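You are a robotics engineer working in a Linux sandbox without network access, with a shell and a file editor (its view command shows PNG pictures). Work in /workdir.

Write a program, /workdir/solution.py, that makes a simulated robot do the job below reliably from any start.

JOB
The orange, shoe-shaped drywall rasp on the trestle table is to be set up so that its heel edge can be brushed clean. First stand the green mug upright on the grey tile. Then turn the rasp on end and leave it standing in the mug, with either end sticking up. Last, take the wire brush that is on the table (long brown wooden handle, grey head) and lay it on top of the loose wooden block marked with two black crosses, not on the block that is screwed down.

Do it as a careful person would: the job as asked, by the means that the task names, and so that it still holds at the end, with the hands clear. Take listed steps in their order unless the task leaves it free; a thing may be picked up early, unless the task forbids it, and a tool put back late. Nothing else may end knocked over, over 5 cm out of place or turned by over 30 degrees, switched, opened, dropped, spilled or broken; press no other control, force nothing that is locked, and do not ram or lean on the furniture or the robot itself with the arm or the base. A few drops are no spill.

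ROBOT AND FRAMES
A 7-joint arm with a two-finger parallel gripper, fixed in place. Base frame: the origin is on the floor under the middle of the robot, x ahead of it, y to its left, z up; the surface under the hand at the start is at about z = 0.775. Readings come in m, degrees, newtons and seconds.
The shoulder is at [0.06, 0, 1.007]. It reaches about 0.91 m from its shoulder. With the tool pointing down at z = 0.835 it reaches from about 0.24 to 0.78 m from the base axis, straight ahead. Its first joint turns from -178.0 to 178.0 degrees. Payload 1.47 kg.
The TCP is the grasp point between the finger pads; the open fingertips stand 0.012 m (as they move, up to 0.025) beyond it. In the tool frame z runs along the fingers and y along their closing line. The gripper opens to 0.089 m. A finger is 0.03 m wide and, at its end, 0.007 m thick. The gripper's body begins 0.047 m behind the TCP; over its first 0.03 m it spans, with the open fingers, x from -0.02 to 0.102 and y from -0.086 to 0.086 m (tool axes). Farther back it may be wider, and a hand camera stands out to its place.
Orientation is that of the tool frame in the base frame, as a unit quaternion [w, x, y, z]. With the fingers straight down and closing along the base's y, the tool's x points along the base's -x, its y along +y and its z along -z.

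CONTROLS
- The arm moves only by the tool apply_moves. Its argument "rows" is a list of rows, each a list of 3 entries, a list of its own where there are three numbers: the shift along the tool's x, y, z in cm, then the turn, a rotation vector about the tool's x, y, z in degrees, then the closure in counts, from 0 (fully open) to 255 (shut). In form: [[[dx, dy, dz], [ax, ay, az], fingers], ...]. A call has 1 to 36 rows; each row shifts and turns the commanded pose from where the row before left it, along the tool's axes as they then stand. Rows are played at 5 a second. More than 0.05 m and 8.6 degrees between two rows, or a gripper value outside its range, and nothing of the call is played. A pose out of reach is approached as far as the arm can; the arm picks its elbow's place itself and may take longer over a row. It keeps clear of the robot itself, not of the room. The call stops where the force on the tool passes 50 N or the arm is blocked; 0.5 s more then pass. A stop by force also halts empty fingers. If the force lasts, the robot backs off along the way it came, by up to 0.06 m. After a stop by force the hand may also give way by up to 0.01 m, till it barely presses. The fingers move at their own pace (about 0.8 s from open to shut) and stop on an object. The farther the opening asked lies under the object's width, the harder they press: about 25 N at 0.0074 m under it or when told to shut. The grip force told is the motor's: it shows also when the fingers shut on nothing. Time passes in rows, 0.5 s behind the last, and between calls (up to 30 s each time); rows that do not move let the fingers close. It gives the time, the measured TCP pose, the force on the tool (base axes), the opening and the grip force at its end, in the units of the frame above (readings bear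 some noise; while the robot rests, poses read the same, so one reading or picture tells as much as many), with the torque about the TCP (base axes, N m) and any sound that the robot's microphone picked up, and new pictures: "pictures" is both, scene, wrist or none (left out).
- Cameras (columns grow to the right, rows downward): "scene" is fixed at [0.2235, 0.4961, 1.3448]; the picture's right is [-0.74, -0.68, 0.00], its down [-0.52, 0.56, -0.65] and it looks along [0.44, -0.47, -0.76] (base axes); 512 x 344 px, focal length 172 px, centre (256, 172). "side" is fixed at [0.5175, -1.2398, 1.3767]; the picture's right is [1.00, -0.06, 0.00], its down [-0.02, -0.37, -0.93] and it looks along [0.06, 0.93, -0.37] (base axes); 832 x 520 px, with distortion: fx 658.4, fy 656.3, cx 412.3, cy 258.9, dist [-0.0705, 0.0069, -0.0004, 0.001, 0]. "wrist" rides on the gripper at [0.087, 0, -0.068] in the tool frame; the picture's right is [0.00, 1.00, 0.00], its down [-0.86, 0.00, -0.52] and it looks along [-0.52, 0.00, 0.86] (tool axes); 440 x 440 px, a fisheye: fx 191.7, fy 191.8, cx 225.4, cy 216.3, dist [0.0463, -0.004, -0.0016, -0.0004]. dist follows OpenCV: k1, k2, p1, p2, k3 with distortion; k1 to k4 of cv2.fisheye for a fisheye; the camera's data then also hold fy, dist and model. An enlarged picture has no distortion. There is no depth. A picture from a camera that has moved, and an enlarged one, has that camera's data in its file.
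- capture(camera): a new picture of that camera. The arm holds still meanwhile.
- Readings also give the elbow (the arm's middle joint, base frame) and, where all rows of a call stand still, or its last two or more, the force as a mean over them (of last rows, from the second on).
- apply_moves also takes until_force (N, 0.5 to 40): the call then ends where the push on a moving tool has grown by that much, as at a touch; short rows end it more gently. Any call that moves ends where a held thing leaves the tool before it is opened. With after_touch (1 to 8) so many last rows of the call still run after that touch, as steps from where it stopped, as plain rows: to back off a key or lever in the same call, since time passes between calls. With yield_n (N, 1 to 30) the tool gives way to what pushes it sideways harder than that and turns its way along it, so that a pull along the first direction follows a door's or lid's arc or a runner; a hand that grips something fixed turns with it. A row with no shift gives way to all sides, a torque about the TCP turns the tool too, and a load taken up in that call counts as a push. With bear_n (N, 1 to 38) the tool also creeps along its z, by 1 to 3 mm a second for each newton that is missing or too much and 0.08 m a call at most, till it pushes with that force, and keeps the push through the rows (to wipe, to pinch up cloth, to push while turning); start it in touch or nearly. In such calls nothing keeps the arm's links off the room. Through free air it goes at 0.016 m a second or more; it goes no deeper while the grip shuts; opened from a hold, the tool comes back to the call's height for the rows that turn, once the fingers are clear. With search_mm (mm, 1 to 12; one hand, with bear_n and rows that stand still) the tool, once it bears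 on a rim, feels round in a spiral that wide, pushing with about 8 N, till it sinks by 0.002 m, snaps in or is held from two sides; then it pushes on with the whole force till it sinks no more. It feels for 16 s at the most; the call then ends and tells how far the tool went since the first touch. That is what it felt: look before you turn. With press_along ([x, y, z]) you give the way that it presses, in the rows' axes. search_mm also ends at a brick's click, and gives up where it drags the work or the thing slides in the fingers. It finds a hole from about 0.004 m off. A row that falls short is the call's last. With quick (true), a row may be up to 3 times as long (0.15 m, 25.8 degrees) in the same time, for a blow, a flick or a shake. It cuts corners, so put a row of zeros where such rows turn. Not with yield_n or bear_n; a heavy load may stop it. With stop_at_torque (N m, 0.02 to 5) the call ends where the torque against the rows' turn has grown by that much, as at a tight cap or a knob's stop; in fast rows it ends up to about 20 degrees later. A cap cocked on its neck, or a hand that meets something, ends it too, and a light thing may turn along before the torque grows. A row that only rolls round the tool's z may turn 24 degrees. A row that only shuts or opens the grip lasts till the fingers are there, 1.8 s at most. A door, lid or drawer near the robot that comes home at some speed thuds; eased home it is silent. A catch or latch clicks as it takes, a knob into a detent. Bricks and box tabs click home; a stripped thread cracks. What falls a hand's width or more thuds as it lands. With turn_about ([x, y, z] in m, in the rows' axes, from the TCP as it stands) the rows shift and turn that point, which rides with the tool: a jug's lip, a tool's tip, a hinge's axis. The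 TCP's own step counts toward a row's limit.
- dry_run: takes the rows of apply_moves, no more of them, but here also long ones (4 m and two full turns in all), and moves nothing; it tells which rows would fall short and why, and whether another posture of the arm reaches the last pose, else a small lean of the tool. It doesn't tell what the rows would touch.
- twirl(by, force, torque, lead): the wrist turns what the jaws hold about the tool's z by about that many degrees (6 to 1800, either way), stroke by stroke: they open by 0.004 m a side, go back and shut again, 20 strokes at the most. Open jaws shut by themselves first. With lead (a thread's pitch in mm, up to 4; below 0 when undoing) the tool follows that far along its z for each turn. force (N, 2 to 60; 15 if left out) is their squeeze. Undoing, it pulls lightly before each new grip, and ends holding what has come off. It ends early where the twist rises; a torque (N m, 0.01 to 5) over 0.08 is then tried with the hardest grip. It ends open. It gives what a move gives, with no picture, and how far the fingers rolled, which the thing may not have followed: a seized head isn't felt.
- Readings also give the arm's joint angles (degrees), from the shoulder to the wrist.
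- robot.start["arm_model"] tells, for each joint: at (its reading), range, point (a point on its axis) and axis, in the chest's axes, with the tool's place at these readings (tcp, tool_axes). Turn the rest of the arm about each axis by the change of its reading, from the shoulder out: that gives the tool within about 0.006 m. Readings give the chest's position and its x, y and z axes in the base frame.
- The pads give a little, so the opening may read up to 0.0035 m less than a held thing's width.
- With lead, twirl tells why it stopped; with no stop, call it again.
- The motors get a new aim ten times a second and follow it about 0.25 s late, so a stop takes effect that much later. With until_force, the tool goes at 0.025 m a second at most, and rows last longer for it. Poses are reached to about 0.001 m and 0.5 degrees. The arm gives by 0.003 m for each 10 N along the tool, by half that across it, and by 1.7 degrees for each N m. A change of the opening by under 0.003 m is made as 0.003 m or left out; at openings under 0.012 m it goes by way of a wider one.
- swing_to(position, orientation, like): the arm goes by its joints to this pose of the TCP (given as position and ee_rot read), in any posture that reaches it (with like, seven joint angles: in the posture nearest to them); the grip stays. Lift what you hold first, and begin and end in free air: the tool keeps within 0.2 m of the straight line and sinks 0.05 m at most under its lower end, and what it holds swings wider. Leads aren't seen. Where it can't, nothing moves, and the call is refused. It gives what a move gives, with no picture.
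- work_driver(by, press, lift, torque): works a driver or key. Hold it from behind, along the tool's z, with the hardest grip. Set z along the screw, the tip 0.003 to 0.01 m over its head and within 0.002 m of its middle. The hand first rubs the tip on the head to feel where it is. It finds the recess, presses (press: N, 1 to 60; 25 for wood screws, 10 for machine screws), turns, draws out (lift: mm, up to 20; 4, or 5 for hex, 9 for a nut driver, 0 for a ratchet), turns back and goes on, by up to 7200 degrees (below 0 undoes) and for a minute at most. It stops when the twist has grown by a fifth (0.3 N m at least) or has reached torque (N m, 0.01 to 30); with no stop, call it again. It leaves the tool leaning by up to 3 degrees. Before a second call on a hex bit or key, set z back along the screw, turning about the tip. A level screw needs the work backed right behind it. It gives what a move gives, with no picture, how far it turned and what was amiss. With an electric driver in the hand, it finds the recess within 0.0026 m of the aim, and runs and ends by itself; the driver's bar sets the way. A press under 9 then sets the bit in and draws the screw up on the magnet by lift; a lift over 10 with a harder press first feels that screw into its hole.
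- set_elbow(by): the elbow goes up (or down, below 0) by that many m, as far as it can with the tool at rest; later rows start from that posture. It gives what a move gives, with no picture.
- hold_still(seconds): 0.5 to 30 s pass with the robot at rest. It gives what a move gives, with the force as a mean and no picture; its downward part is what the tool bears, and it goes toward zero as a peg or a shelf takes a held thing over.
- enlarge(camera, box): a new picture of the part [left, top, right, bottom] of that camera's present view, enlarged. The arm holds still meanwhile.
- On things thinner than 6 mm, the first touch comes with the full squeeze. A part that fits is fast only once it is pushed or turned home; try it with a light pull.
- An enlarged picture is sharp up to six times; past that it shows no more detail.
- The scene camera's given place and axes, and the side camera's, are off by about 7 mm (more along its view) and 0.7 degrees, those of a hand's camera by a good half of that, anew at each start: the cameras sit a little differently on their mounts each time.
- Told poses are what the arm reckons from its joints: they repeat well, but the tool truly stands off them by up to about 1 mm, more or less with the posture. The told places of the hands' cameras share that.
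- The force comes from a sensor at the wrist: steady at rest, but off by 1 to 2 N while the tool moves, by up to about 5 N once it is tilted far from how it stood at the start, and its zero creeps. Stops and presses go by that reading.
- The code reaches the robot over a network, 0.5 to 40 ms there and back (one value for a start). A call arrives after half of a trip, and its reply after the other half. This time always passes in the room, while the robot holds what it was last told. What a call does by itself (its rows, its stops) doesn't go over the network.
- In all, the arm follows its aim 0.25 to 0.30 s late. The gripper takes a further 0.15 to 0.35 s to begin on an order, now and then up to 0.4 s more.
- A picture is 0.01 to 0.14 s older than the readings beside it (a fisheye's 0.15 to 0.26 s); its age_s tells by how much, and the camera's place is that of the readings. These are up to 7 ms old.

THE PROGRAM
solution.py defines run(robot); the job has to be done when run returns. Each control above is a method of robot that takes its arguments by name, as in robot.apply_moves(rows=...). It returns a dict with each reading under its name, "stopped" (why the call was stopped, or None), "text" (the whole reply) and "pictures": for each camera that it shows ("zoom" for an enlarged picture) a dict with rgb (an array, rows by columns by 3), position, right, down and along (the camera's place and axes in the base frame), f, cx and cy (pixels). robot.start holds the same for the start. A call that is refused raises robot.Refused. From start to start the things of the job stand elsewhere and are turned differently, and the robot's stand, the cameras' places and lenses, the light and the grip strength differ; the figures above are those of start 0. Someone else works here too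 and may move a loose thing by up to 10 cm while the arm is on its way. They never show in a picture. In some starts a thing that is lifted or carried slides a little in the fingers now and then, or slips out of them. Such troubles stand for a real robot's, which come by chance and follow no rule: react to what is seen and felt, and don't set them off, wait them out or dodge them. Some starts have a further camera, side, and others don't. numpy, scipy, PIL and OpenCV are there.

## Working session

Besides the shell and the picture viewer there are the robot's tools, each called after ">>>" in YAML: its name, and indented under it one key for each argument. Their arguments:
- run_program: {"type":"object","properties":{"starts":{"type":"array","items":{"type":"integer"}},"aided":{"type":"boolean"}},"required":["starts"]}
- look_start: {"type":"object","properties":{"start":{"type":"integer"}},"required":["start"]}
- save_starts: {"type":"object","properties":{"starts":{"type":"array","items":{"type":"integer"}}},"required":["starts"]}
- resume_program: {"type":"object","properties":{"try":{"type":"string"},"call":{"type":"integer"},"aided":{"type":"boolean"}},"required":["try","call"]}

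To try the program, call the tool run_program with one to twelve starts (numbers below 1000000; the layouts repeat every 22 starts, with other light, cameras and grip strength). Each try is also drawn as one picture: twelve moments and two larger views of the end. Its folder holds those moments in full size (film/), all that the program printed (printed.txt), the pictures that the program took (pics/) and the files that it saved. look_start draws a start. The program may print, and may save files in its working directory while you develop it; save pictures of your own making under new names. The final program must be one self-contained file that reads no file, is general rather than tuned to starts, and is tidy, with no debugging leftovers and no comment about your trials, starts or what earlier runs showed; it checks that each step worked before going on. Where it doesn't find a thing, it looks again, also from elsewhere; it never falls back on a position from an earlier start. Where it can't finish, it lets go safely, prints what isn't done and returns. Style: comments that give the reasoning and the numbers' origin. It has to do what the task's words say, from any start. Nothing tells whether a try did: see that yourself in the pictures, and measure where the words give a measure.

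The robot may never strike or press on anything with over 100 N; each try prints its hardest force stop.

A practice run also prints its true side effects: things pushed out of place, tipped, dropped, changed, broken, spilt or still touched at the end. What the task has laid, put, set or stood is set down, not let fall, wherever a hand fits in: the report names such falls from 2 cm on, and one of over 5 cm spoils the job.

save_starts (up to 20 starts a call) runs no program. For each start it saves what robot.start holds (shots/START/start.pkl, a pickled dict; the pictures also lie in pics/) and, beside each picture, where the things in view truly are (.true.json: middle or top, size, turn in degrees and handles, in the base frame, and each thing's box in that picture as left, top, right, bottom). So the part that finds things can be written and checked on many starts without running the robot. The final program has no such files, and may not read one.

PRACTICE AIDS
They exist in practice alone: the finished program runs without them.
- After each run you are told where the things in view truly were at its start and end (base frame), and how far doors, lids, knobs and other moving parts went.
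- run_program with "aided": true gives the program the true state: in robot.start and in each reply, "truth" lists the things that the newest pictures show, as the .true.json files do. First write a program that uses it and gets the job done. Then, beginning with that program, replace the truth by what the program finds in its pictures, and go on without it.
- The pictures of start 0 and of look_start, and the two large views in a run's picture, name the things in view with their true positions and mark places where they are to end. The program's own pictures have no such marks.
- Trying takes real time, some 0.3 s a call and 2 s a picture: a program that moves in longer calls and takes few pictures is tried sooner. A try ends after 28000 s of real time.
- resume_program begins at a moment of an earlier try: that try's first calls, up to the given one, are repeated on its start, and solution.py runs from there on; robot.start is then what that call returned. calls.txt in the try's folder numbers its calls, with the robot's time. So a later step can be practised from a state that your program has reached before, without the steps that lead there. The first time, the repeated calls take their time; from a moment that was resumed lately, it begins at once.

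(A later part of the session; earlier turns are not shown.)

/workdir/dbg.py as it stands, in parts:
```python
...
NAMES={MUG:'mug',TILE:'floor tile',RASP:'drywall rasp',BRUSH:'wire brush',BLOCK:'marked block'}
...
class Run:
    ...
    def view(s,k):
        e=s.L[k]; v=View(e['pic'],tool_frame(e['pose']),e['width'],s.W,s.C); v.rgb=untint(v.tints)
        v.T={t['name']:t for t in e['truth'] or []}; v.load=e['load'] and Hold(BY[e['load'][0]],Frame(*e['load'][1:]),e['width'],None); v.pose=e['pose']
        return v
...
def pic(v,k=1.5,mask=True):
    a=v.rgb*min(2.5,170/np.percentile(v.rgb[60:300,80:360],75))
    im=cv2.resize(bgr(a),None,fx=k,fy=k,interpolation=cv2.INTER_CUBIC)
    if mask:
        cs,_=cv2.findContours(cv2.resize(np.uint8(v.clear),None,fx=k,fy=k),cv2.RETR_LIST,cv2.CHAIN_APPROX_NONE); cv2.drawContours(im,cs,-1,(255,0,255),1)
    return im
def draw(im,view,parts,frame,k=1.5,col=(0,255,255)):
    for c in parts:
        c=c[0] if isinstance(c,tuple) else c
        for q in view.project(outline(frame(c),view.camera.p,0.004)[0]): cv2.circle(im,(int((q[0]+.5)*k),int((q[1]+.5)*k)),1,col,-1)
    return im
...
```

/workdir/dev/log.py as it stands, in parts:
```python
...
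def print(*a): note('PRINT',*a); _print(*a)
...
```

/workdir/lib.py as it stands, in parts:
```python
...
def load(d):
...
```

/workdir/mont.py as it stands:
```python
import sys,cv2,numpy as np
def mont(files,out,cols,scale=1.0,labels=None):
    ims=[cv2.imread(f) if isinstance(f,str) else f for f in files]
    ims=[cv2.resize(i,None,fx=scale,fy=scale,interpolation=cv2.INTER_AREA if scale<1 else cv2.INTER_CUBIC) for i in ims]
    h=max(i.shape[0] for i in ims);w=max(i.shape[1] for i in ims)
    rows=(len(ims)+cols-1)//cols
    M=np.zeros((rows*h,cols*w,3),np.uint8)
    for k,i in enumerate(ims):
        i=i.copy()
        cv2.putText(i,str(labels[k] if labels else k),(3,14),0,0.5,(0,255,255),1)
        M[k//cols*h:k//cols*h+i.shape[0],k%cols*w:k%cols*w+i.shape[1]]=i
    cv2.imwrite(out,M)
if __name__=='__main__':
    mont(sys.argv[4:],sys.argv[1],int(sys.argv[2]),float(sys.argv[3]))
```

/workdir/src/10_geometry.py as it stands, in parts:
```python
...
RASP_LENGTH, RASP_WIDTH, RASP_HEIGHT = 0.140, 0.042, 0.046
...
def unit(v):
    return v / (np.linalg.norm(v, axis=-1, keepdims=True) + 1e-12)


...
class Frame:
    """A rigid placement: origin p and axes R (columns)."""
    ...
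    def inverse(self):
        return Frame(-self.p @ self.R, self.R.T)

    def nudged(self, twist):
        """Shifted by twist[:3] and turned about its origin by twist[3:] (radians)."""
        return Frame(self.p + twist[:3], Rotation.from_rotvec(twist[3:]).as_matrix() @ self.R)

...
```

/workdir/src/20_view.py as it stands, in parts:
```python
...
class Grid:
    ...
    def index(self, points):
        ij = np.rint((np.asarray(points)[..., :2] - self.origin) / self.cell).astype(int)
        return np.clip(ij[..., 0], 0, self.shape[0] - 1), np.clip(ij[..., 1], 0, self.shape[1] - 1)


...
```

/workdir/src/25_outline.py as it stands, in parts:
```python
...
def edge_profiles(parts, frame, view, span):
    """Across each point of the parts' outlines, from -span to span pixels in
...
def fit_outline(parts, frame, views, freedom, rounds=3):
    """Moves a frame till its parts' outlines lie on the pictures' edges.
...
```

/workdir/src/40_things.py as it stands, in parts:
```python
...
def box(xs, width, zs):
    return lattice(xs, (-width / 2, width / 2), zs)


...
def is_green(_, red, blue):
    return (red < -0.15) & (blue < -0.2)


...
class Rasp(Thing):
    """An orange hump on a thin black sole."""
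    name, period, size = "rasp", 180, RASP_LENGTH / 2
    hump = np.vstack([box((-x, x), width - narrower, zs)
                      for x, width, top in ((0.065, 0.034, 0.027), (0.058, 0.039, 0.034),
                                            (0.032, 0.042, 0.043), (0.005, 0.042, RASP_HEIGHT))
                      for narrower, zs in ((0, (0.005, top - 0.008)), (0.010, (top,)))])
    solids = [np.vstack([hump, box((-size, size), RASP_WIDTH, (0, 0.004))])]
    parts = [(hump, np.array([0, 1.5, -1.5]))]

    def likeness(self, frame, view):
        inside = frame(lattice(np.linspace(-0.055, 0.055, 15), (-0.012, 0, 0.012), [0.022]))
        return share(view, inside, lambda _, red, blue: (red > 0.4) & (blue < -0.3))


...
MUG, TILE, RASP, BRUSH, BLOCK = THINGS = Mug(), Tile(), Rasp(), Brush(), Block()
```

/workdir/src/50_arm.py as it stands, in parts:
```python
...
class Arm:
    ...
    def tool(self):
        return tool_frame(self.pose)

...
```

```bash
cd /workdir && ls runs | tail -8 && for s in 0 2 5 9; do echo == $s; grep -v 'dry ok' runs/008_start$s/notes.txt | cut -c1-230 | head -40; done
```

```text
007_start10
007_start15
007_start20
007_start6
008_start0
008_start2
008_start5
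008_start9
== 0
[c34 v15] spot rasp F([648.1, 603.2, 775.0] rv[0.0, 0.0, 21.3]) 1.0000 ERR [-0.9, 1.2] 0.3 tilt 0
[c42 v19] spot rasp F([647.8, 603.8, 775.0] rv[0.0, 0.0, 21.3]) 1.0000 ERR [-1.2, 1.8] 0.3 tilt 0
[c44 v20] spot tile F([477.5, 623.0, 775.0] rv[0.0, 0.0, 0.8]) 1.0000 ERR [-0.5, 3.0] 0.8 tilt 0
[c52 v24] spot tile F([477.9, 622.4, 775.0] rv[0.0, 0.0, 0.5]) 1.0000 ERR [-0.1, 2.4] 0.5 tilt 0
[c54 v25] spot mug F([519.0, 91.4, 775.0] rv[0.0, 0.0, 80.0]) 0.9276 ERR [2.0, 0.1] 0.0 tilt 0
[c62 v29] spot mug F([518.4, 91.1, 775.0] rv[0.0, 0.0, 80.0]) 1.0000 ERR [1.3, -0.2] 0.0 tilt 0
[c62 v29] choose [0.5184, 0.0911, 0.85, 39.9636, 15.0, 0.0] 0.0231
[c66 v30] spot mug F([517.0, 92.4, 775.0] rv[0.0, 0.0, 85.0]) 1.0000 ERR [-0.0, 1.1] 5.0 tilt 0
[c68 v31] spot mug F([516.6, 92.0, 775.0] rv[0.0, 0.0, 85.0]) 1.0000 ERR [-0.4, 0.7] 5.0 tilt 0
[c69 v31] grip {'stopped': None, 't': 128.4, 'wrist_force': [0.9, -1.2, 0.7], 'torque': [0.07, -0.05, 0.0], 'width': 0.0792, 'finger_force': 25.0, 'joint angles': [31.4, 3.0, -21.4, 139.0, 19.8, 26.4, -46.5]}
[c70 v31] choose [0.4635, 0.6245, 0.86, 54.8872, 15.0902, 0.1487] 0.0243
[c74 v32] hold mugF([-20.5, 0.0, 73.2] rv[-159.8, 66.4, -21.3]) F([-6.5, 0.0, 10.0] rv[0.0, 0.8, -0.0]) 0.8898 believed F([461.2, 624.2, 825.9] rv[-0.2, -0.2, 100.1]) TRUE [0.46, 0.641, 0.872] yaw 96.0 tilt 0
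[c74 v32] spot tile F([477.5, 622.7, 775.0] rv[0.0, 0.0, 0.5]) 1.0000 ERR [-0.5, 2.7] 0.5 tilt 0
[c76 v32] STOP t: 143.5 | position: [0.4632, 0.6248, 0.8609] | ee_rot: [-0.063, 0.879, 0.457, 0.116] | wrist_force: [-0.5, -0.4, -2.0] | torque: [0.14, -0.09, 0.02] | width: 0.0792 | finger_force: 25.3 | joint angles: [57.2, 51.3,
[c76 v32] touch True [-0.0, -0.0, 0.0009, 0.0896, 0.0865, 0.1226] {'stopped': "stopped in row 7: the force on the tool changed by as much as was asked; the commanded pose now lies on the row's line, as far along as the tool got", 
[c80 v33] spot mug F([462.9, 626.2, 784.0] rv[0.0, 0.0, 95.0]) 1.0000 ERR [-0.9, 2.1] -1.0 tilt 0
[c82 v34] spot rasp F([647.8, 603.5, 775.0] rv[0.0, 0.0, 21.6]) 1.0000 ERR [-1.2, 1.5] 0.6 tilt 0
[c82 v34] choose [0.6002, 0.5847, 0.8071, 21.5541, 25.0, 0.0] 0.0169
[c86 v35] spot rasp F([648.5, 603.8, 775.0] rv[0.0, 0.0, 21.3]) 0.9917 ERR [-0.5, 1.8] 0.3 tilt 0
[c88 v36] spot rasp F([648.7, 604.8, 775.0] rv[0.0, 0.0, 19.6]) 0.7764 ERR [-0.3, 2.8] -1.4 tilt 0
[c89 v36] grip {'stopped': None, 't': 162.4, 'wrist_force': [-0.5, -0.6, -0.1], 'torque': [0.09, -0.02, 0.06], 'width': 0.0397, 'finger_force': 25.2, 'joint angles': [54.9, 67.0, -11.4, 47.7, -3.2, 44.2, 32.9]}
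[c90 v36] choose [0.4662, 0.6173, 0.914, -60.0481, -65.2003, 1.6966] 0.0211
[c93 v37] hold raspF([33.7, -0.0, 51.2] rv[175.4, 2.6, 38.6]) F([22.4, 0.0, 11.2] rv[-0.0, -14.1, 0.0]) 0.6975 believed F([451.5, 646.7, 970.0] rv[46.9, 81.0, -46.5]) TRUE [0.465, 0.625, 0.968] yaw -164.0 tilt 89
[c93 v37] spot mug F([455.9, 629.2, 784.0] rv[0.0, 0.0, 0.0]) 0.0000 ERR [-7.9, 5.1] -96.0 tilt 0
[c93 v37] PRINT stand_rasp: the mug is no longer where it was
[c95 v37] STOP t: 182.6 | position: [0.6013, 0.5855, 0.8084] | ee_rot: [-0.04, 0.959, 0.18, 0.214] | wrist_force: [-0.1, -0.3, -0.3] | torque: [0.03, 0.03, 0.04] | width: 0.0383 | finger_force: 24.5 | joint angles: [54.7, 67.2, -1
[c99 v38] spot rasp F([648.0, 605.4, 775.0] rv[0.0, 0.0, 23.7]) 1.0000 ERR [-1.0, 1.4] 0.7 tilt 0
[c99 v38] choose [0.6011, 0.5848, 0.8071, 23.7368, 25.0, 0.0] 0.0176
[c103 v39] spot rasp F([649.0, 606.1, 775.0] rv[0.0, 0.0, 23.5]) 1.0000 ERR [-0.0, 2.1] 0.5 tilt 0
[c105 v40] spot rasp F([648.9, 606.3, 775.0] rv[0.0, 0.0, 22.6]) 0.8591 ERR [-0.1, 2.3] -0.4 tilt 0
[c106 v40] grip {'stopped': None, 't': 198.4, 'wrist_force': [-0.2, -0.4, -0.5], 'torque': [0.11, -0.08, 0.05], 'width': 0.042, 'finger_force': 24.8, 'joint angles': [53.7, 66.6, -9.3, 48.7, -4.3, 42.5, 30.8]}
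[c107 v40] choose [0.4664, 0.6179, 0.9129, -60.2865, -64.7989, 1.0509] 0.0210
[c110 v41] hold raspF([32.5, -0.0, 50.5] rv[175.2, 1.5, 39.2]) F([-11.3, 0.0, 20.9] rv[-0.0, -6.6, 0.0]) 0.9802 believed F([451.8, 646.1, 968.9] rv[47.0, 81.0, -46.9]) TRUE [0.454, 0.642, 0.963] yaw -62.0 tilt 110
[c110 v41] spot mug F([456.4, 629.4, 784.0] rv[0.0, 0.0, 0.0]) 0.0000 ERR [-7.3, 5.3] -96.0 tilt 0
[c110 v41] PRINT stand_rasp: the mug is no longer where it was
[c112 v41] STOP t: 219.1 | position: [0.6031, 0.5867, 0.8069] | ee_rot: [-0.044, 0.956, 0.199, 0.212] | wrist_force: [-0.1, 0.1, -0.1] | torque: [0.05, -0.08, 0.02] | width: 0.0415 | finger_force: 25.5 | joint angles: [53.5, 67.5,
[c116 v42] spot rasp F([648.7, 607.0, 775.0] rv[0.0, 0.0, 23.7]) 1.0000 ERR [-1.3, 1.0] 0.7 tilt 0
[c116 v42] choose [0.6018, 0.5863, 0.8071, 23.7368, 25.0, 0.0] 0.0168
[c120 v43] spot rasp F([649.7, 608.0, 775.0] rv[0.0, 0.0, 23.7]) 1.0000 ERR [-0.3, 2.0] 0.7 tilt 0
[c122 v44] spot rasp F([649.7, 608.0, 775.0] rv[0.0, 0.0, 22.9]) 0.8523 ERR [-0.3, 2.0] -0.1 tilt 0
== 2
[c36 v16] spot rasp F([791.4, -27.2, 775.0] rv[0.0, 0.0, 32.7]) 1.0000 ERR [-0.6, -0.2] -0.3 tilt 0
[c44 v20] spot rasp F([792.4, -28.2, 775.0] rv[0.0, 0.0, 32.7]) 1.0000 ERR [0.4, -1.2] -0.3 tilt 0
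[c46 v21] spot tile F([673.4, 104.0, 775.0] rv[0.0, 0.0, 26.0]) 1.0000 ERR [1.4, -0.0] -0.0 tilt 0
[c54 v25] spot tile F([673.4, 104.0, 775.0] rv[0.0, 0.0, 26.0]) 1.0000 ERR [1.4, -0.0] -0.0 tilt 0
[c56 v26] spot mug F([377.6, -164.4, 775.0] rv[0.0, 0.0, 65.0]) 1.0000 ERR [0.0, -1.1] 1.0 tilt 0
[c64 v30] spot mug F([377.9, -165.1, 775.0] rv[0.0, 0.0, 70.0]) 1.0000 ERR [0.3, -1.8] 6.0 tilt 0
[c64 v30] choose [0.3779, -0.1651, 0.85, -83.5973, 15.0, 0.0] 0.0037
[c68 v31] spot mug F([361.6, -210.3, 775.0] rv[0.0, 0.0, 0.0]) 0.1490 ERR [-89.9, -5.2] -71.0 tilt 0
[c69 v31] PRINT stand_mug: the mug is no longer where it was
[c71 v32] spot rasp F([791.4, -27.2, 775.0] rv[0.0, 0.0, 32.7]) 1.0000 ERR [-0.6, -0.2] -0.3 tilt 0
[c73 v33] spot tile F([673.4, 105.0, 775.0] rv[0.0, 0.0, 26.0]) 1.0000 ERR [1.4, 1.0] -0.0 tilt 0
[c75 v34] spot mug F([451.9, -206.1, 775.0] rv[0.0, 0.0, 70.0]) 1.0000 ERR [0.4, -1.0] -1.0 tilt 0
[c83 v38] spot mug F([452.6, -206.7, 775.0] rv[0.0, 0.0, 70.0]) 1.0000 ERR [1.1, -1.7] -1.0 tilt 0
[c83 v38] choose [0.4526, -0.2067, 0.85, -74.5523, 15.0, 0.0] 0.0225
[c87 v39] spot mug F([452.2, -207.1, 775.0] rv[0.0, 0.0, 75.0]) 0.6459 ERR [0.8, -2.0] 4.0 tilt 0
[c88 v39] PRINT stand_mug: the mug is no longer where it was
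[c90 v40] spot rasp F([791.4, -27.2, 775.0] rv[0.0, 0.0, 32.7]) 1.0000 ERR [-0.6, -0.2] -0.3 tilt 0
[c92 v41] spot tile F([673.4, 105.0, 775.0] rv[0.0, 0.0, 26.0]) 1.0000 ERR [1.4, 1.0] -0.0 tilt 0
[c94 v42] spot mug F([452.6, -206.1, 775.0] rv[0.0, 0.0, 70.0]) 1.0000 ERR [1.1, -1.0] -1.0 tilt 0
[c94 v42] choose [0.4526, -0.2061, 0.85, -74.4825, 15.0, 0.0] 0.0225
[c98 v43] spot mug F([452.2, -207.4, 775.0] rv[0.0, 0.0, 75.0]) 0.6333 ERR [0.8, -2.3] 4.0 tilt 0
[c99 v43] PRINT stand_mug: the mug is no longer where it was
[c101 v44] spot rasp F([790.9, -26.8, 775.0] rv[0.0, 0.0, 32.6]) 1.0000 ERR [-1.1, 0.2] -0.4 tilt 0
[c103 v45] spot tile F([673.4, 105.0, 775.0] rv[0.0, 0.0, 26.0]) 1.0000 ERR [1.4, 1.0] -0.0 tilt 0
[c105 v46] spot mug F([452.6, -206.1, 775.0] rv[0.0, 0.0, 70.0]) 1.0000 ERR [1.1, -1.0] -1.0 tilt 0
[c105 v46] choose [0.4526, -0.2061, 0.85, -74.4825, 15.0, 0.0] 0.0225
[c109 v47] spot mug F([452.6, -207.4, 775.0] rv[0.0, 0.0, 75.0]) 0.6562 ERR [1.1, -2.3] 4.0 tilt 0
[c110 v47] PRINT stand_mug: the mug is no longer where it was
== 5
[c36 v16] spot rasp F([588.5, 602.4, 775.0] rv[0.0, 0.0, 175.2]) 1.0000 ERR [-2.5, -0.6] -0.8 tilt 0
[c44 v20] spot rasp F([590.1, 602.7, 775.0] rv[0.0, 0.0, 175.4]) 0.9778 ERR [-0.9, -0.3] -0.6 tilt 0
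[c46 v21] spot tile F([483.3, 416.3, 775.0] rv[0.0, 0.0, 6.9]) 1.0000 ERR [-0.7, 0.3] -0.1 tilt 0
[c54 v25] spot tile F([483.6, 416.0, 775.0] rv[0.0, 0.0, 7.4]) 1.0000 ERR [-0.4, 0.0] 0.4 tilt 0
[c56 v26] spot mug F([513.0, 186.5, 775.0] rv[0.0, 0.0, 180.0]) 1.0000 ERR [-1.0, 1.6] -3.0 tilt 0
[c64 v30] spot mug F([513.3, 185.8, 775.0] rv[0.0, 0.0, 180.0]) 1.0000 ERR [-0.6, 0.9] -3.0 tilt 0
[c64 v30] choose [0.5133, 0.1858, 0.85, 19.8981, 15.0, 0.0] 0.0240
[c68 v31] spot mug F([513.7, 186.5, 775.0] rv[0.0, 0.0, 0.0]) 0.3688 ERR [-0.3, 1.6] 177.0 tilt 0
[c69 v31] PRINT stand_mug: the mug is no longer where it was
[c71 v32] spot rasp F([589.1, 602.7, 775.0] rv[0.0, 0.0, 175.2]) 0.9778 ERR [-1.9, -0.3] -0.8 tilt 0
[c73 v33] spot tile F([483.3, 416.3, 775.0] rv[0.0, 0.0, 7.4]) 1.0000 ERR [-0.7, 0.3] 0.4 tilt 0
[c75 v34] spot mug F([513.0, 186.5, 775.0] rv[0.0, 0.0, 180.0]) 1.0000 ERR [-1.0, 1.6] -3.0 tilt 0
[c75 v34] choose [0.513, 0.1865, 0.85, 19.9758, 15.0, 0.0] 0.0240
[c79 v35] spot mug F([514.0, 185.8, 775.0] rv[0.0, 0.0, 180.0]) 0.4557 ERR [0.0, 0.9] -3.0 tilt 0
[c80 v35] PRINT stand_mug: the mug is no longer where it was
[c82 v36] spot rasp F([589.1, 602.4, 775.0] rv[0.0, 0.0, 175.7]) 1.0000 ERR [-1.9, -0.6] -0.3 tilt 0
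[c84 v37] spot tile F([483.3, 416.3, 775.0] rv[0.0, 0.0, 6.9]) 1.0000 ERR [-0.7, 0.3] -0.1 tilt 0
[c86 v38] spot mug F([513.0, 186.5, 775.0] rv[0.0, 0.0, 180.0]) 1.0000 ERR [-1.0, 1.6] -3.0 tilt 0
[c86 v38] choose [0.513, 0.1865, 0.85, 19.9758, 15.0, 0.0] 0.0240
[c90 v39] spot mug F([514.0, 186.1, 775.0] rv[-0.0, -0.0, -175.0]) 0.3292 ERR [0.0, 1.2] 2.0 tilt 0
[c91 v39] PRINT stand_mug: the mug is no longer where it was
[c93 v40] spot rasp F([589.1, 602.4, 775.0] rv[0.0, 0.0, 175.2]) 1.0000 ERR [-1.9, -0.6] -0.8 tilt 0
[c95 v41] spot tile F([483.3, 416.3, 775.0] rv[0.0, 0.0, 6.9]) 1.0000 ERR [-0.7, 0.3] -0.1 tilt 0
[c97 v42] spot mug F([513.0, 186.5, 775.0] rv[0.0, 0.0, 180.0]) 1.0000 ERR [-1.0, 1.6] -3.0 tilt 0
[c97 v42] choose [0.513, 0.1865, 0.85, 19.9758, 15.0, 0.0] 0.0240
[c101 v43] spot mug F([514.0, 186.1, 775.0] rv[0.0, 0.0, 0.0]) 0.3469 ERR [0.0, 1.2] 177.0 tilt 0
[c102 v43] PRINT stand_mug: the mug is no longer where it was
== 9
[c34 v15] spot rasp F([824.8, -9.3, 775.0] rv[0.0, 0.0, 138.3]) 1.0000 ERR [0.8, 0.7] -0.7 tilt 0
[c42 v19] spot rasp F([825.8, -10.3, 775.0] rv[0.0, 0.0, 138.3]) 1.0000 ERR [1.8, -0.3] -0.7 tilt 0
[c44 v20] spot tile F([673.1, 134.1, 775.0] rv[0.0, 0.0, 55.8]) 0.9590 ERR [1.1, 2.1] -0.2 tilt 0
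[c52 v24] spot tile F([673.8, 133.0, 775.0] rv[0.0, 0.0, 56.0]) 0.9836 ERR [1.8, 1.0] 0.0 tilt 0
[c54 v25] spot mug F([406.1, -324.9, 775.0] rv[0.0, 0.0, 50.0]) 1.0000 ERR [2.1, -0.9] 0.0 tilt 0
[c62 v29] spot mug F([405.8, -324.7, 775.0] rv[0.0, 0.0, 50.0]) 1.0000 ERR [1.7, -0.7] 0.0 tilt 0
[c62 v29] choose [0.4058, -0.3247, 0.85, -88.6631, 15.0, 0.0] 0.0225
[c66 v30] spot mug F([403.8, -325.7, 775.0] rv[0.0, 0.0, 55.0]) 0.6748 ERR [-0.3, -1.7] 5.0 tilt 0
[c67 v30] PRINT stand_mug: the mug is no longer where it was
[c69 v31] spot rasp F([824.9, -8.4, 775.0] rv[0.0, 0.0, 138.3]) 1.0000 ERR [0.9, 1.6] -0.7 tilt 0
[c71 v32] spot tile F([673.8, 134.0, 775.0] rv[0.0, 0.0, 55.8]) 0.9431 ERR [1.8, 2.0] -0.2 tilt 0
[c73 v33] spot mug F([406.5, -325.0, 775.0] rv[0.0, 0.0, 50.0]) 1.0000 ERR [2.4, -1.0] 0.0 tilt 0
[c73 v33] choose [0.4065, -0.325, 0.85, -88.6459, 15.0, 0.0] 0.0225
[c77 v34] spot mug F([404.1, -325.4, 775.0] rv[0.0, 0.0, 55.0]) 0.6585 ERR [0.1, -1.3] 5.0 tilt 0
[c78 v34] PRINT stand_mug: the mug is no longer where it was
[c80 v35] spot rasp F([824.9, -9.4, 775.0] rv[0.0, 0.0, 138.3]) 1.0000 ERR [0.9, 0.6] -0.7 tilt 0
[c82 v36] spot tile F([673.8, 134.0, 775.0] rv[0.0, 0.0, 55.8]) 0.9431 ERR [1.8, 2.0] -0.2 tilt 0
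[c84 v37] spot mug F([406.5, -325.0, 775.0] rv[0.0, 0.0, 50.0]) 0.9841 ERR [2.4, -1.0] 0.0 tilt 0
[c84 v37] choose [0.4065, -0.325, 0.85, -88.6459, 15.0, 0.0] 0.0225
[c88 v38] spot mug F([403.8, -325.4, 775.0] rv[0.0, 0.0, 55.0]) 0.6987 ERR [-0.3, -1.3] 5.0 tilt 0
[c89 v38] PRINT stand_mug: the mug is no longer where it was
[c91 v39] spot rasp F([825.0, -8.5, 775.0] rv[0.0, 0.0, 138.3]) 1.0000 ERR [1.0, 1.5] -0.7 tilt 0
[c93 v40] spot tile F([673.8, 134.0, 775.0] rv[0.0, 0.0, 55.8]) 0.9590 ERR [1.8, 2.0] -0.2 tilt 0
[c95 v41] spot mug F([406.5, -325.0, 775.0] rv[0.0, 0.0, 50.0]) 1.0000 ERR [2.4, -1.0] 0.0 tilt 0
[c95 v41] choose [0.4065, -0.325, 0.85, -88.6459, 15.0, 0.0] 0.0225
[c99 v42] spot mug F([404.5, -325.4, 775.0] rv[0.0, 0.0, 55.0]) 0.6673 ERR [0.4, -1.3] 5.0 tilt 0
[c100 v42] PRINT stand_mug: the mug is no longer where it was
```

```bash
cd /workdir && grep -E 'hold|grip' runs/008_start0/notes.txt | cut -c1-260; python3 dbg.py 008_start0:32,36,37,41,45,49
```

```text
[c69 v31] grip {'stopped': None, 't': 128.4, 'wrist_force': [0.9, -1.2, 0.7], 'torque': [0.07, -0.05, 0.0], 'width': 0.0792, 'finger_force': 25.0, 'joint angles': [31.4, 3.0, -21.4, 139.0, 19.8, 26.4, -46.5]}
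[c74 v32] hold mugF([-20.5, 0.0, 73.2] rv[-159.8, 66.4, -21.3]) F([-6.5, 0.0, 10.0] rv[0.0, 0.8, -0.0]) 0.8898 believed F([461.2, 624.2, 825.9] rv[-0.2, -0.2, 100.1]) TRUE [0.46, 0.641, 0.872] yaw 96.0 tilt 0
[c89 v36] grip {'stopped': None, 't': 162.4, 'wrist_force': [-0.5, -0.6, -0.1], 'torque': [0.09, -0.02, 0.06], 'width': 0.0397, 'finger_force': 25.2, 'joint angles': [54.9, 67.0, -11.4, 47.7, -3.2, 44.2, 32.9]}
[c93 v37] hold raspF([33.7, -0.0, 51.2] rv[175.4, 2.6, 38.6]) F([22.4, 0.0, 11.2] rv[-0.0, -14.1, 0.0]) 0.6975 believed F([451.5, 646.7, 970.0] rv[46.9, 81.0, -46.5]) TRUE [0.465, 0.625, 0.968] yaw -164.0 tilt 89
[c106 v40] grip {'stopped': None, 't': 198.4, 'wrist_force': [-0.2, -0.4, -0.5], 'torque': [0.11, -0.08, 0.05], 'width': 0.042, 'finger_force': 24.8, 'joint angles': [53.7, 66.6, -9.3, 48.7, -4.3, 42.5, 30.8]}
[c110 v41] hold raspF([32.5, -0.0, 50.5] rv[175.2, 1.5, 39.2]) F([-11.3, 0.0, 20.9] rv[-0.0, -6.6, 0.0]) 0.9802 believed F([451.8, 646.1, 968.9] rv[47.0, 81.0, -46.9]) TRUE [0.454, 0.642, 0.963] yaw -62.0 tilt 110
[c123 v44] grip {'stopped': None, 't': 235.3, 'wrist_force': [-0.3, -0.5, -0.3], 'torque': [0.06, -0.08, -0.01], 'width': 0.0412, 'finger_force': 24.2, 'joint angles': [53.0, 67.4, -7.9, 46.8, -5.7, 43.8, 30.9]}
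[c127 v45] hold raspF([32.9, -0.0, 50.5] rv[175.4, 1.5, 38.8]) F([-7.4, 0.0, 22.0] rv[0.0, -5.8, 0.0]) 0.8155 believed F([451.7, 647.0, 968.1] rv[46.9, 80.4, -46.9]) TRUE [0.454, 0.644, 0.961] yaw -69.0 tilt 106
[c140 v48] grip {'stopped': None, 't': 271.3, 'wrist_force': [-0.3, -0.3, -0.3], 'torque': [0.06, -0.06, 0.0], 'width': 0.042, 'finger_force': 24.3, 'joint angles': [54.6, 63.6, -9.9, 56.6, -7.6, 33.2, 32.4]}
[c144 v49] hold raspF([33.5, 0.0, 55.5] rv[173.7, 0.2, 46.5]) F([-11.0, 0.0, 21.3] rv[0.0, -7.2, 0.0]) 0.9900 believed F([451.9, 646.1, 968.8] rv[46.9, 81.0, -46.6]) TRUE [0.454, 0.642, 0.964] yaw -59.0 tilt 109
```

View /workdir/v/a.png

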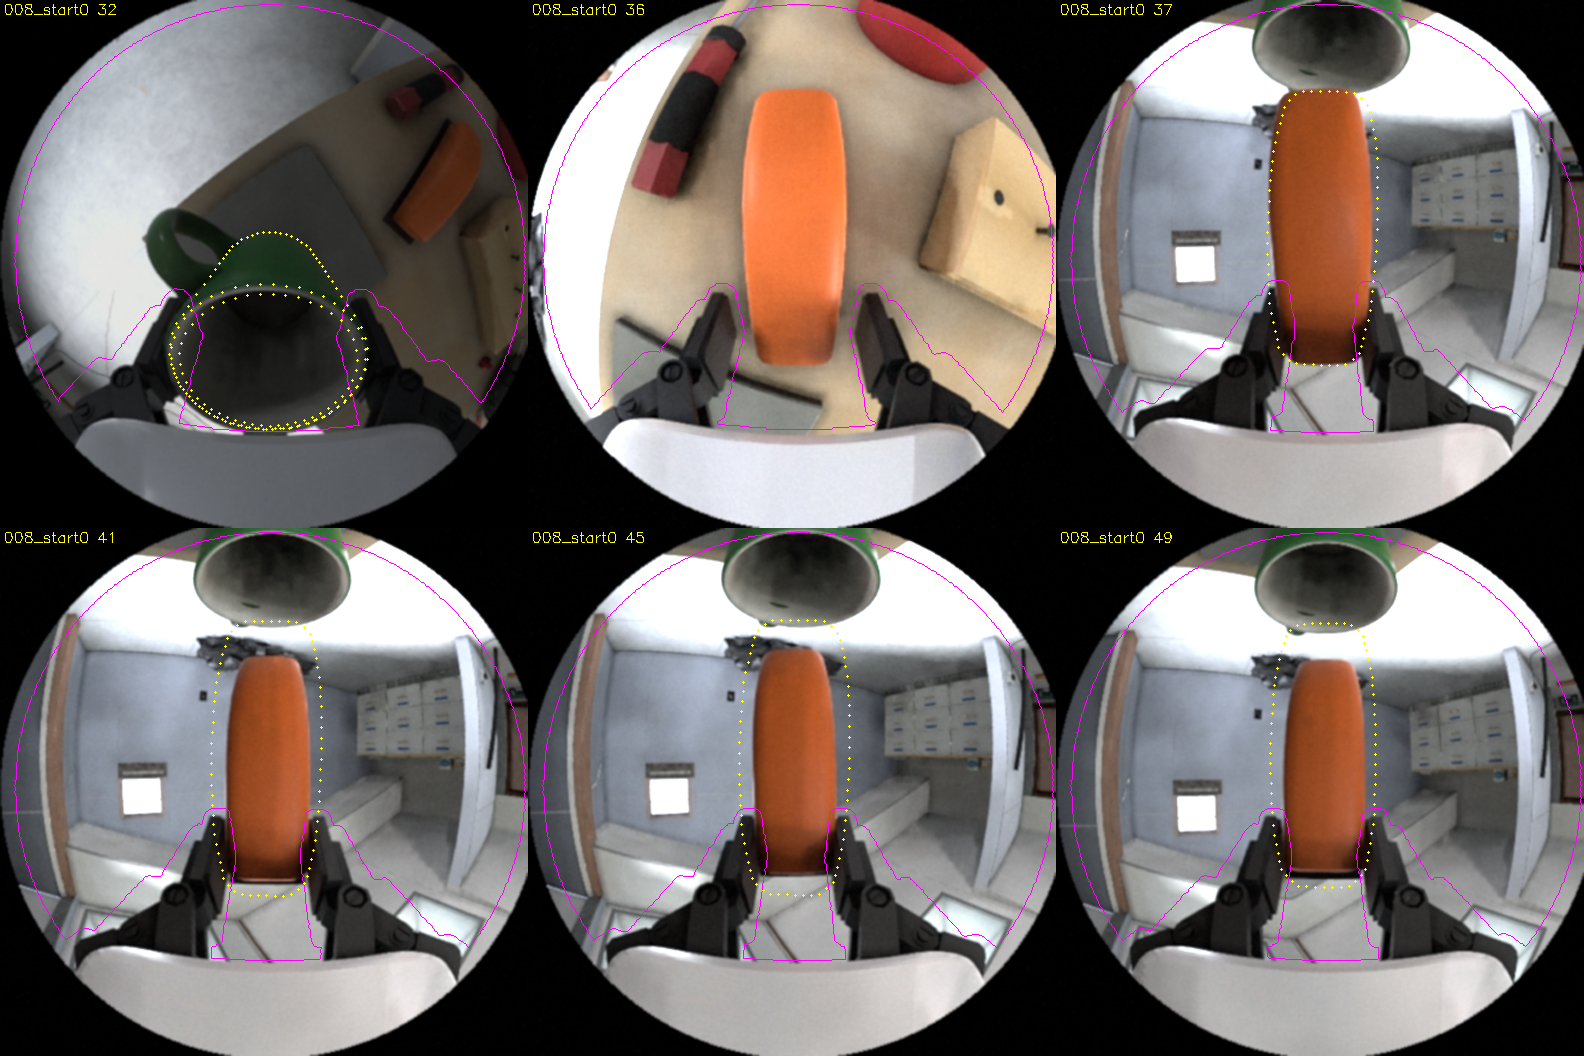

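```bash
cd /workdir && python3 - <<'E'
import re
p='src/40_things.py'; s=open(p).read()
s=s.replace("return (red < -0.15) & (blue < -0.2)","return (red < -0.06) & (blue < -0.08)")
old=s[s.index("    hump = np.vstack"):s.index("    parts = [(hump")]
s=s.replace(old,'''    hump = np.vstack([box((-x, x), width - narrower, zs)
                      for x, width, top in ((0.065, 0.033, 0.0265), (0.0575, 0.0385, 0.032),
                                            (0.032, 0.0405, 0.038), (0.005, 0.040, 0.0445))
                      for narrower, zs in ((0, (0.0035, top - 0.008)), (0.013, (top,)))])
    solids = [np.vstack([hump * [1, 1.03, 1.03], box((-size, size), RASP_WIDTH, (0, 0.004))])]
''')
open(p,'w').write(s)
E
cat > t20.py <<'E'
from dbg import *
R=Run('008_start0')
def gather(parts,frame,views,span):
    found=[row for view in views for row in edge_profiles(parts,frame,view,span)]
    return [np.concatenate(c) for c in zip(*found)]
def polish(parts,frame,views,freedom,rounds=6):
    total=np.zeros(len(freedom))
    for n in range(rounds):
        points,normals,profiles=gather(parts,frame,views,5)
        offs=np.linspace(-5,5,21)
        w=profiles**3*np.exp(-offs**2/(2*3.0**2))
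        miss=(w@offs)/(w.sum(1)+1e-6); wt=profiles[:,6:15].max(1)**2/(1+miss**2)
        J=np.c_[normals,np.cross(points-frame.p,normals)]@freedom.T
        a=np.linalg.solve(J.T@(J*wt[:,None])+4*np.eye(len(freedom)),J.T@(wt*miss)-4*total)
        total+=a; frame=frame.nudged(a@freedom)
    return frame,profiles[:,10].mean(),np.sqrt(np.average(miss**2,weights=wt))
out=[]
for k in (32,37,41,45,49):
    v=R.view(k); load=v.load; tool=v.tool; x,y,z=tool.R.T
    freedom=np.array([[*0.012*x,0,0,0],[*0.012*z,0,0,0],[0,0,0,*0.12*y]])
    parts=[(load.frame(c),w) for c,w in load.thing.parts]
    print(k,v.T[NAMES[load.thing]]['centre'],v.T[NAMES[load.thing]]['tilt'])
    res=[]
    for sw in (-30,-15,0,15,30):
        f0=tool.nudged(np.r_[0,0,0,np.radians(sw)*y])
        f,s,_=fit_outline(parts,f0,[v],freedom,3)
        g,m,r=polish(parts,f,[v],freedom,10)
        W=g*load.frame; d=tool.inverse()*g
        res.append((m,g))
        print('  ',sw,round(s,2),round(m,3),round(r,2),np.round(d.p*1000,1),np.round(Rotation.from_matrix(d.R).as_rotvec(degrees=True),1),np.round(W([0,0,0.023 if load.thing is RASP else .0475]),4),round(np.degrees(np.arccos(W.R[2,2])),1))
    print('  unmoved',gather(parts,tool,[v],5)[2][:,10].mean())
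    out.append(draw(pic(v,1.2),v,parts,max(res,key=lambda r:r[0])[1],1.2))
mont(out,'v/a.png',3,1)
E
python3 t20.py
```

```text
32 [0.46, 0.641, 0.872] 0
   -30 0.52 0.409 0.92 [-5.4  0.  -1.5] [ -0.  -12.3  -0. ] [0.4543 0.6146 0.8742] 12.2
   -15 0.48 0.435 0.99 [-0.7 -0.  -3.3] [ 0.  -6.1  0. ] [0.4584 0.6204 0.8766] 5.9
   0 0.54 0.387 0.77 [-6.5 -0.   9.9] [-0.   0.6  0. ] [0.459  0.6214 0.8621] 0.8
   15 0.37 0.298 0.72 [-9.2  0.  -4.5] [0. 8. 0.] [0.4575 0.6192 0.8755] 8.2
   30 0.17 0.142 0.92 [-18.1  -0.   11.8] [ 0.  17.4  0. ] [0.4577 0.6194 0.8584] 17.6
  unmoved 0.3518547058957947
37 [0.465, 0.625, 0.968] 89
   -30 0.59 0.492 0.59 [11.2  0.  -3.5] [  0. -14.   0.] [0.461  0.6307 0.965 ] 104.2
   -15 0.62 0.492 0.58 [ 7.4  0.  -1.7] [  0.  -10.7   0. ] [0.4607 0.6311 0.9666] 100.9
   0 0.64 0.485 1.03 [ 4.1  0.  -1.3] [ 0.  -2.5  0. ] [0.4634 0.6263 0.9672] 92.7
   15 0.63 0.499 0.7 [-13.7   0.    5.7] [ 0.  15.1 -0. ] [0.4643 0.624  0.9793] 75.1
   30 0.57 0.495 0.66 [-17.3   0.   19.5] [ 0.  24.2 -0. ] [0.4614 0.629  0.9782] 66.0
  unmoved 0.4585887764809707
41 [0.454, 0.642, 0.963] 110
   -30 0.95 0.713 0.6 [ 1.4 -0.  12. ] [ -0.  -14.8  -0. ] [0.4519 0.6462 0.9665] 105.0
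   -15 0.94 0.715 0.59 [-3.1 -0.  14.5] [ -0.  -11.3  -0. ] [0.4513 0.6473 0.9683] 101.5
   0 0.94 0.711 0.59 [-4.5  0.  15.3] [ -0.  -10.2  -0. ] [0.4511 0.6476 0.9688] 100.3
   15 0.55 0.65 0.59 [-12.3   0.   19.2] [ 0.  -3.4  0. ] [0.4506 0.6485 0.9725] 93.5
   30 0.13 0.136 0.34 [ 3.6  0.  -0.2] [ 0. 27.  0.] [0.4759 0.6038 0.9671] 63.2
  unmoved 0.003942189910770739
45 [0.454, 0.644, 0.961] 106
   -30 0.74 0.582 0.71 [ 4.  -0.  14.5] [  0.  -18.9  -0. ] [0.4497 0.6509 0.964 ] 108.5
   -15 0.96 0.651 0.89 [ 0.8  0.  15.7] [ -0.  -11.6  -0. ] [0.4514 0.6479 0.9636] 101.3
   0 0.95 0.653 0.87 [-1.5 -0.  17. ] [-0.  -9.8 -0. ] [0.4511 0.6485 0.9646] 99.5
   15 0.44 0.543 0.71 [-10.6   0.   21.5] [-0.   1.3 -0. ] [0.4519 0.6468 0.9685] 88.3
   30 0.14 0.121 0.41 [-5.  0. 10.] [-0.  26.3  0. ] [0.4692 0.6163 0.97  ] 63.4
  unmoved 0.0032729834669422324
49 [0.454, 0.642, 0.964] 109
   -30 1.0 0.745 0.52 [ 0.6  0.  12.5] [  0.  -14.7  -0. ] [0.4511 0.6476 0.9661] 104.9
   -15 0.98 0.735 0.51 [-0.6  0.  13.2] [  0.  -13.9  -0. ] [0.4509 0.648  0.9665] 104.1
   0 0.93 0.69 0.54 [-5.8  0.  13.5] [ -0.  -10.4  -0. ] [0.4511 0.6476 0.9696] 100.5
   15 0.57 0.68 0.64 [-11.5   0.   16. ] [ 0.  -5.9 -0. ] [0.4508 0.6482 0.972 ] 96.0
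   30 0.13 0.133 0.38 [0.1 0.  4.8] [ 0.  29.3  0. ] [0.4757 0.6048 0.9694] 60.9
  unmoved 0.004744716959418935
```

```bash
cd /workdir && cat > t21.py <<'E'
from dbg import *
R=Run('008_start0')
out=[]
for k in (37,41,45):
    v=R.view(k); load=v.load; tool=v.tool; x,y,z=tool.R.T
    t=v.T['drywall rasp']; print(t)
    W=tool*load.frame
    tilt0=np.degrees(np.arccos(W.R[2,2]))
    ex=unit(W.R[:,0]-y*(W.R[:,0]@y)); ey=y*np.sign(W.R[:,1]@y); Rm=np.c_[ex,ey,np.cross(ex,ey)]
    Rm=Rotation.from_rotvec(-np.radians(t['tilt']-tilt0)*y).as_matrix()@Rm
    c=np.array(t['centre']); c-=y*((c-tool.p)@y)
    F=Frame(c-Rm@[0,0,0.023],Rm); print(np.degrees(np.arccos(F.R[2,2])))
    im=draw(pic(v,2.4,False),v,RASP.parts,F,2.4); draw(im,v,[box((-.07,.07),.042,(0,.004))],F,2.4,(255,0,0))
    out.append(im[:860,300:780])
mont(out,'v/a.png',3,1)
E
python3 t21.py
```

```text
{'name': 'drywall rasp', 'centre': [0.465, 0.625, 0.968], 'size': [0.14, 0.042, 0.046], 'yaw': -164.0, 'tilt': 89, 'foot_top_z': [0.897, 1.04]}
89.00079129928405
{'name': 'drywall rasp', 'centre': [0.454, 0.642, 0.963], 'size': [0.14, 0.042, 0.046], 'yaw': -62.0, 'tilt': 110, 'foot_top_z': [0.89, 1.037]}
109.99657922997731
{'name': 'drywall rasp', 'centre': [0.454, 0.644, 0.961], 'size': [0.14, 0.042, 0.046], 'yaw': -69.0, 'tilt': 106, 'foot_top_z': [0.886, 1.035]}
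105.99675590037266
```

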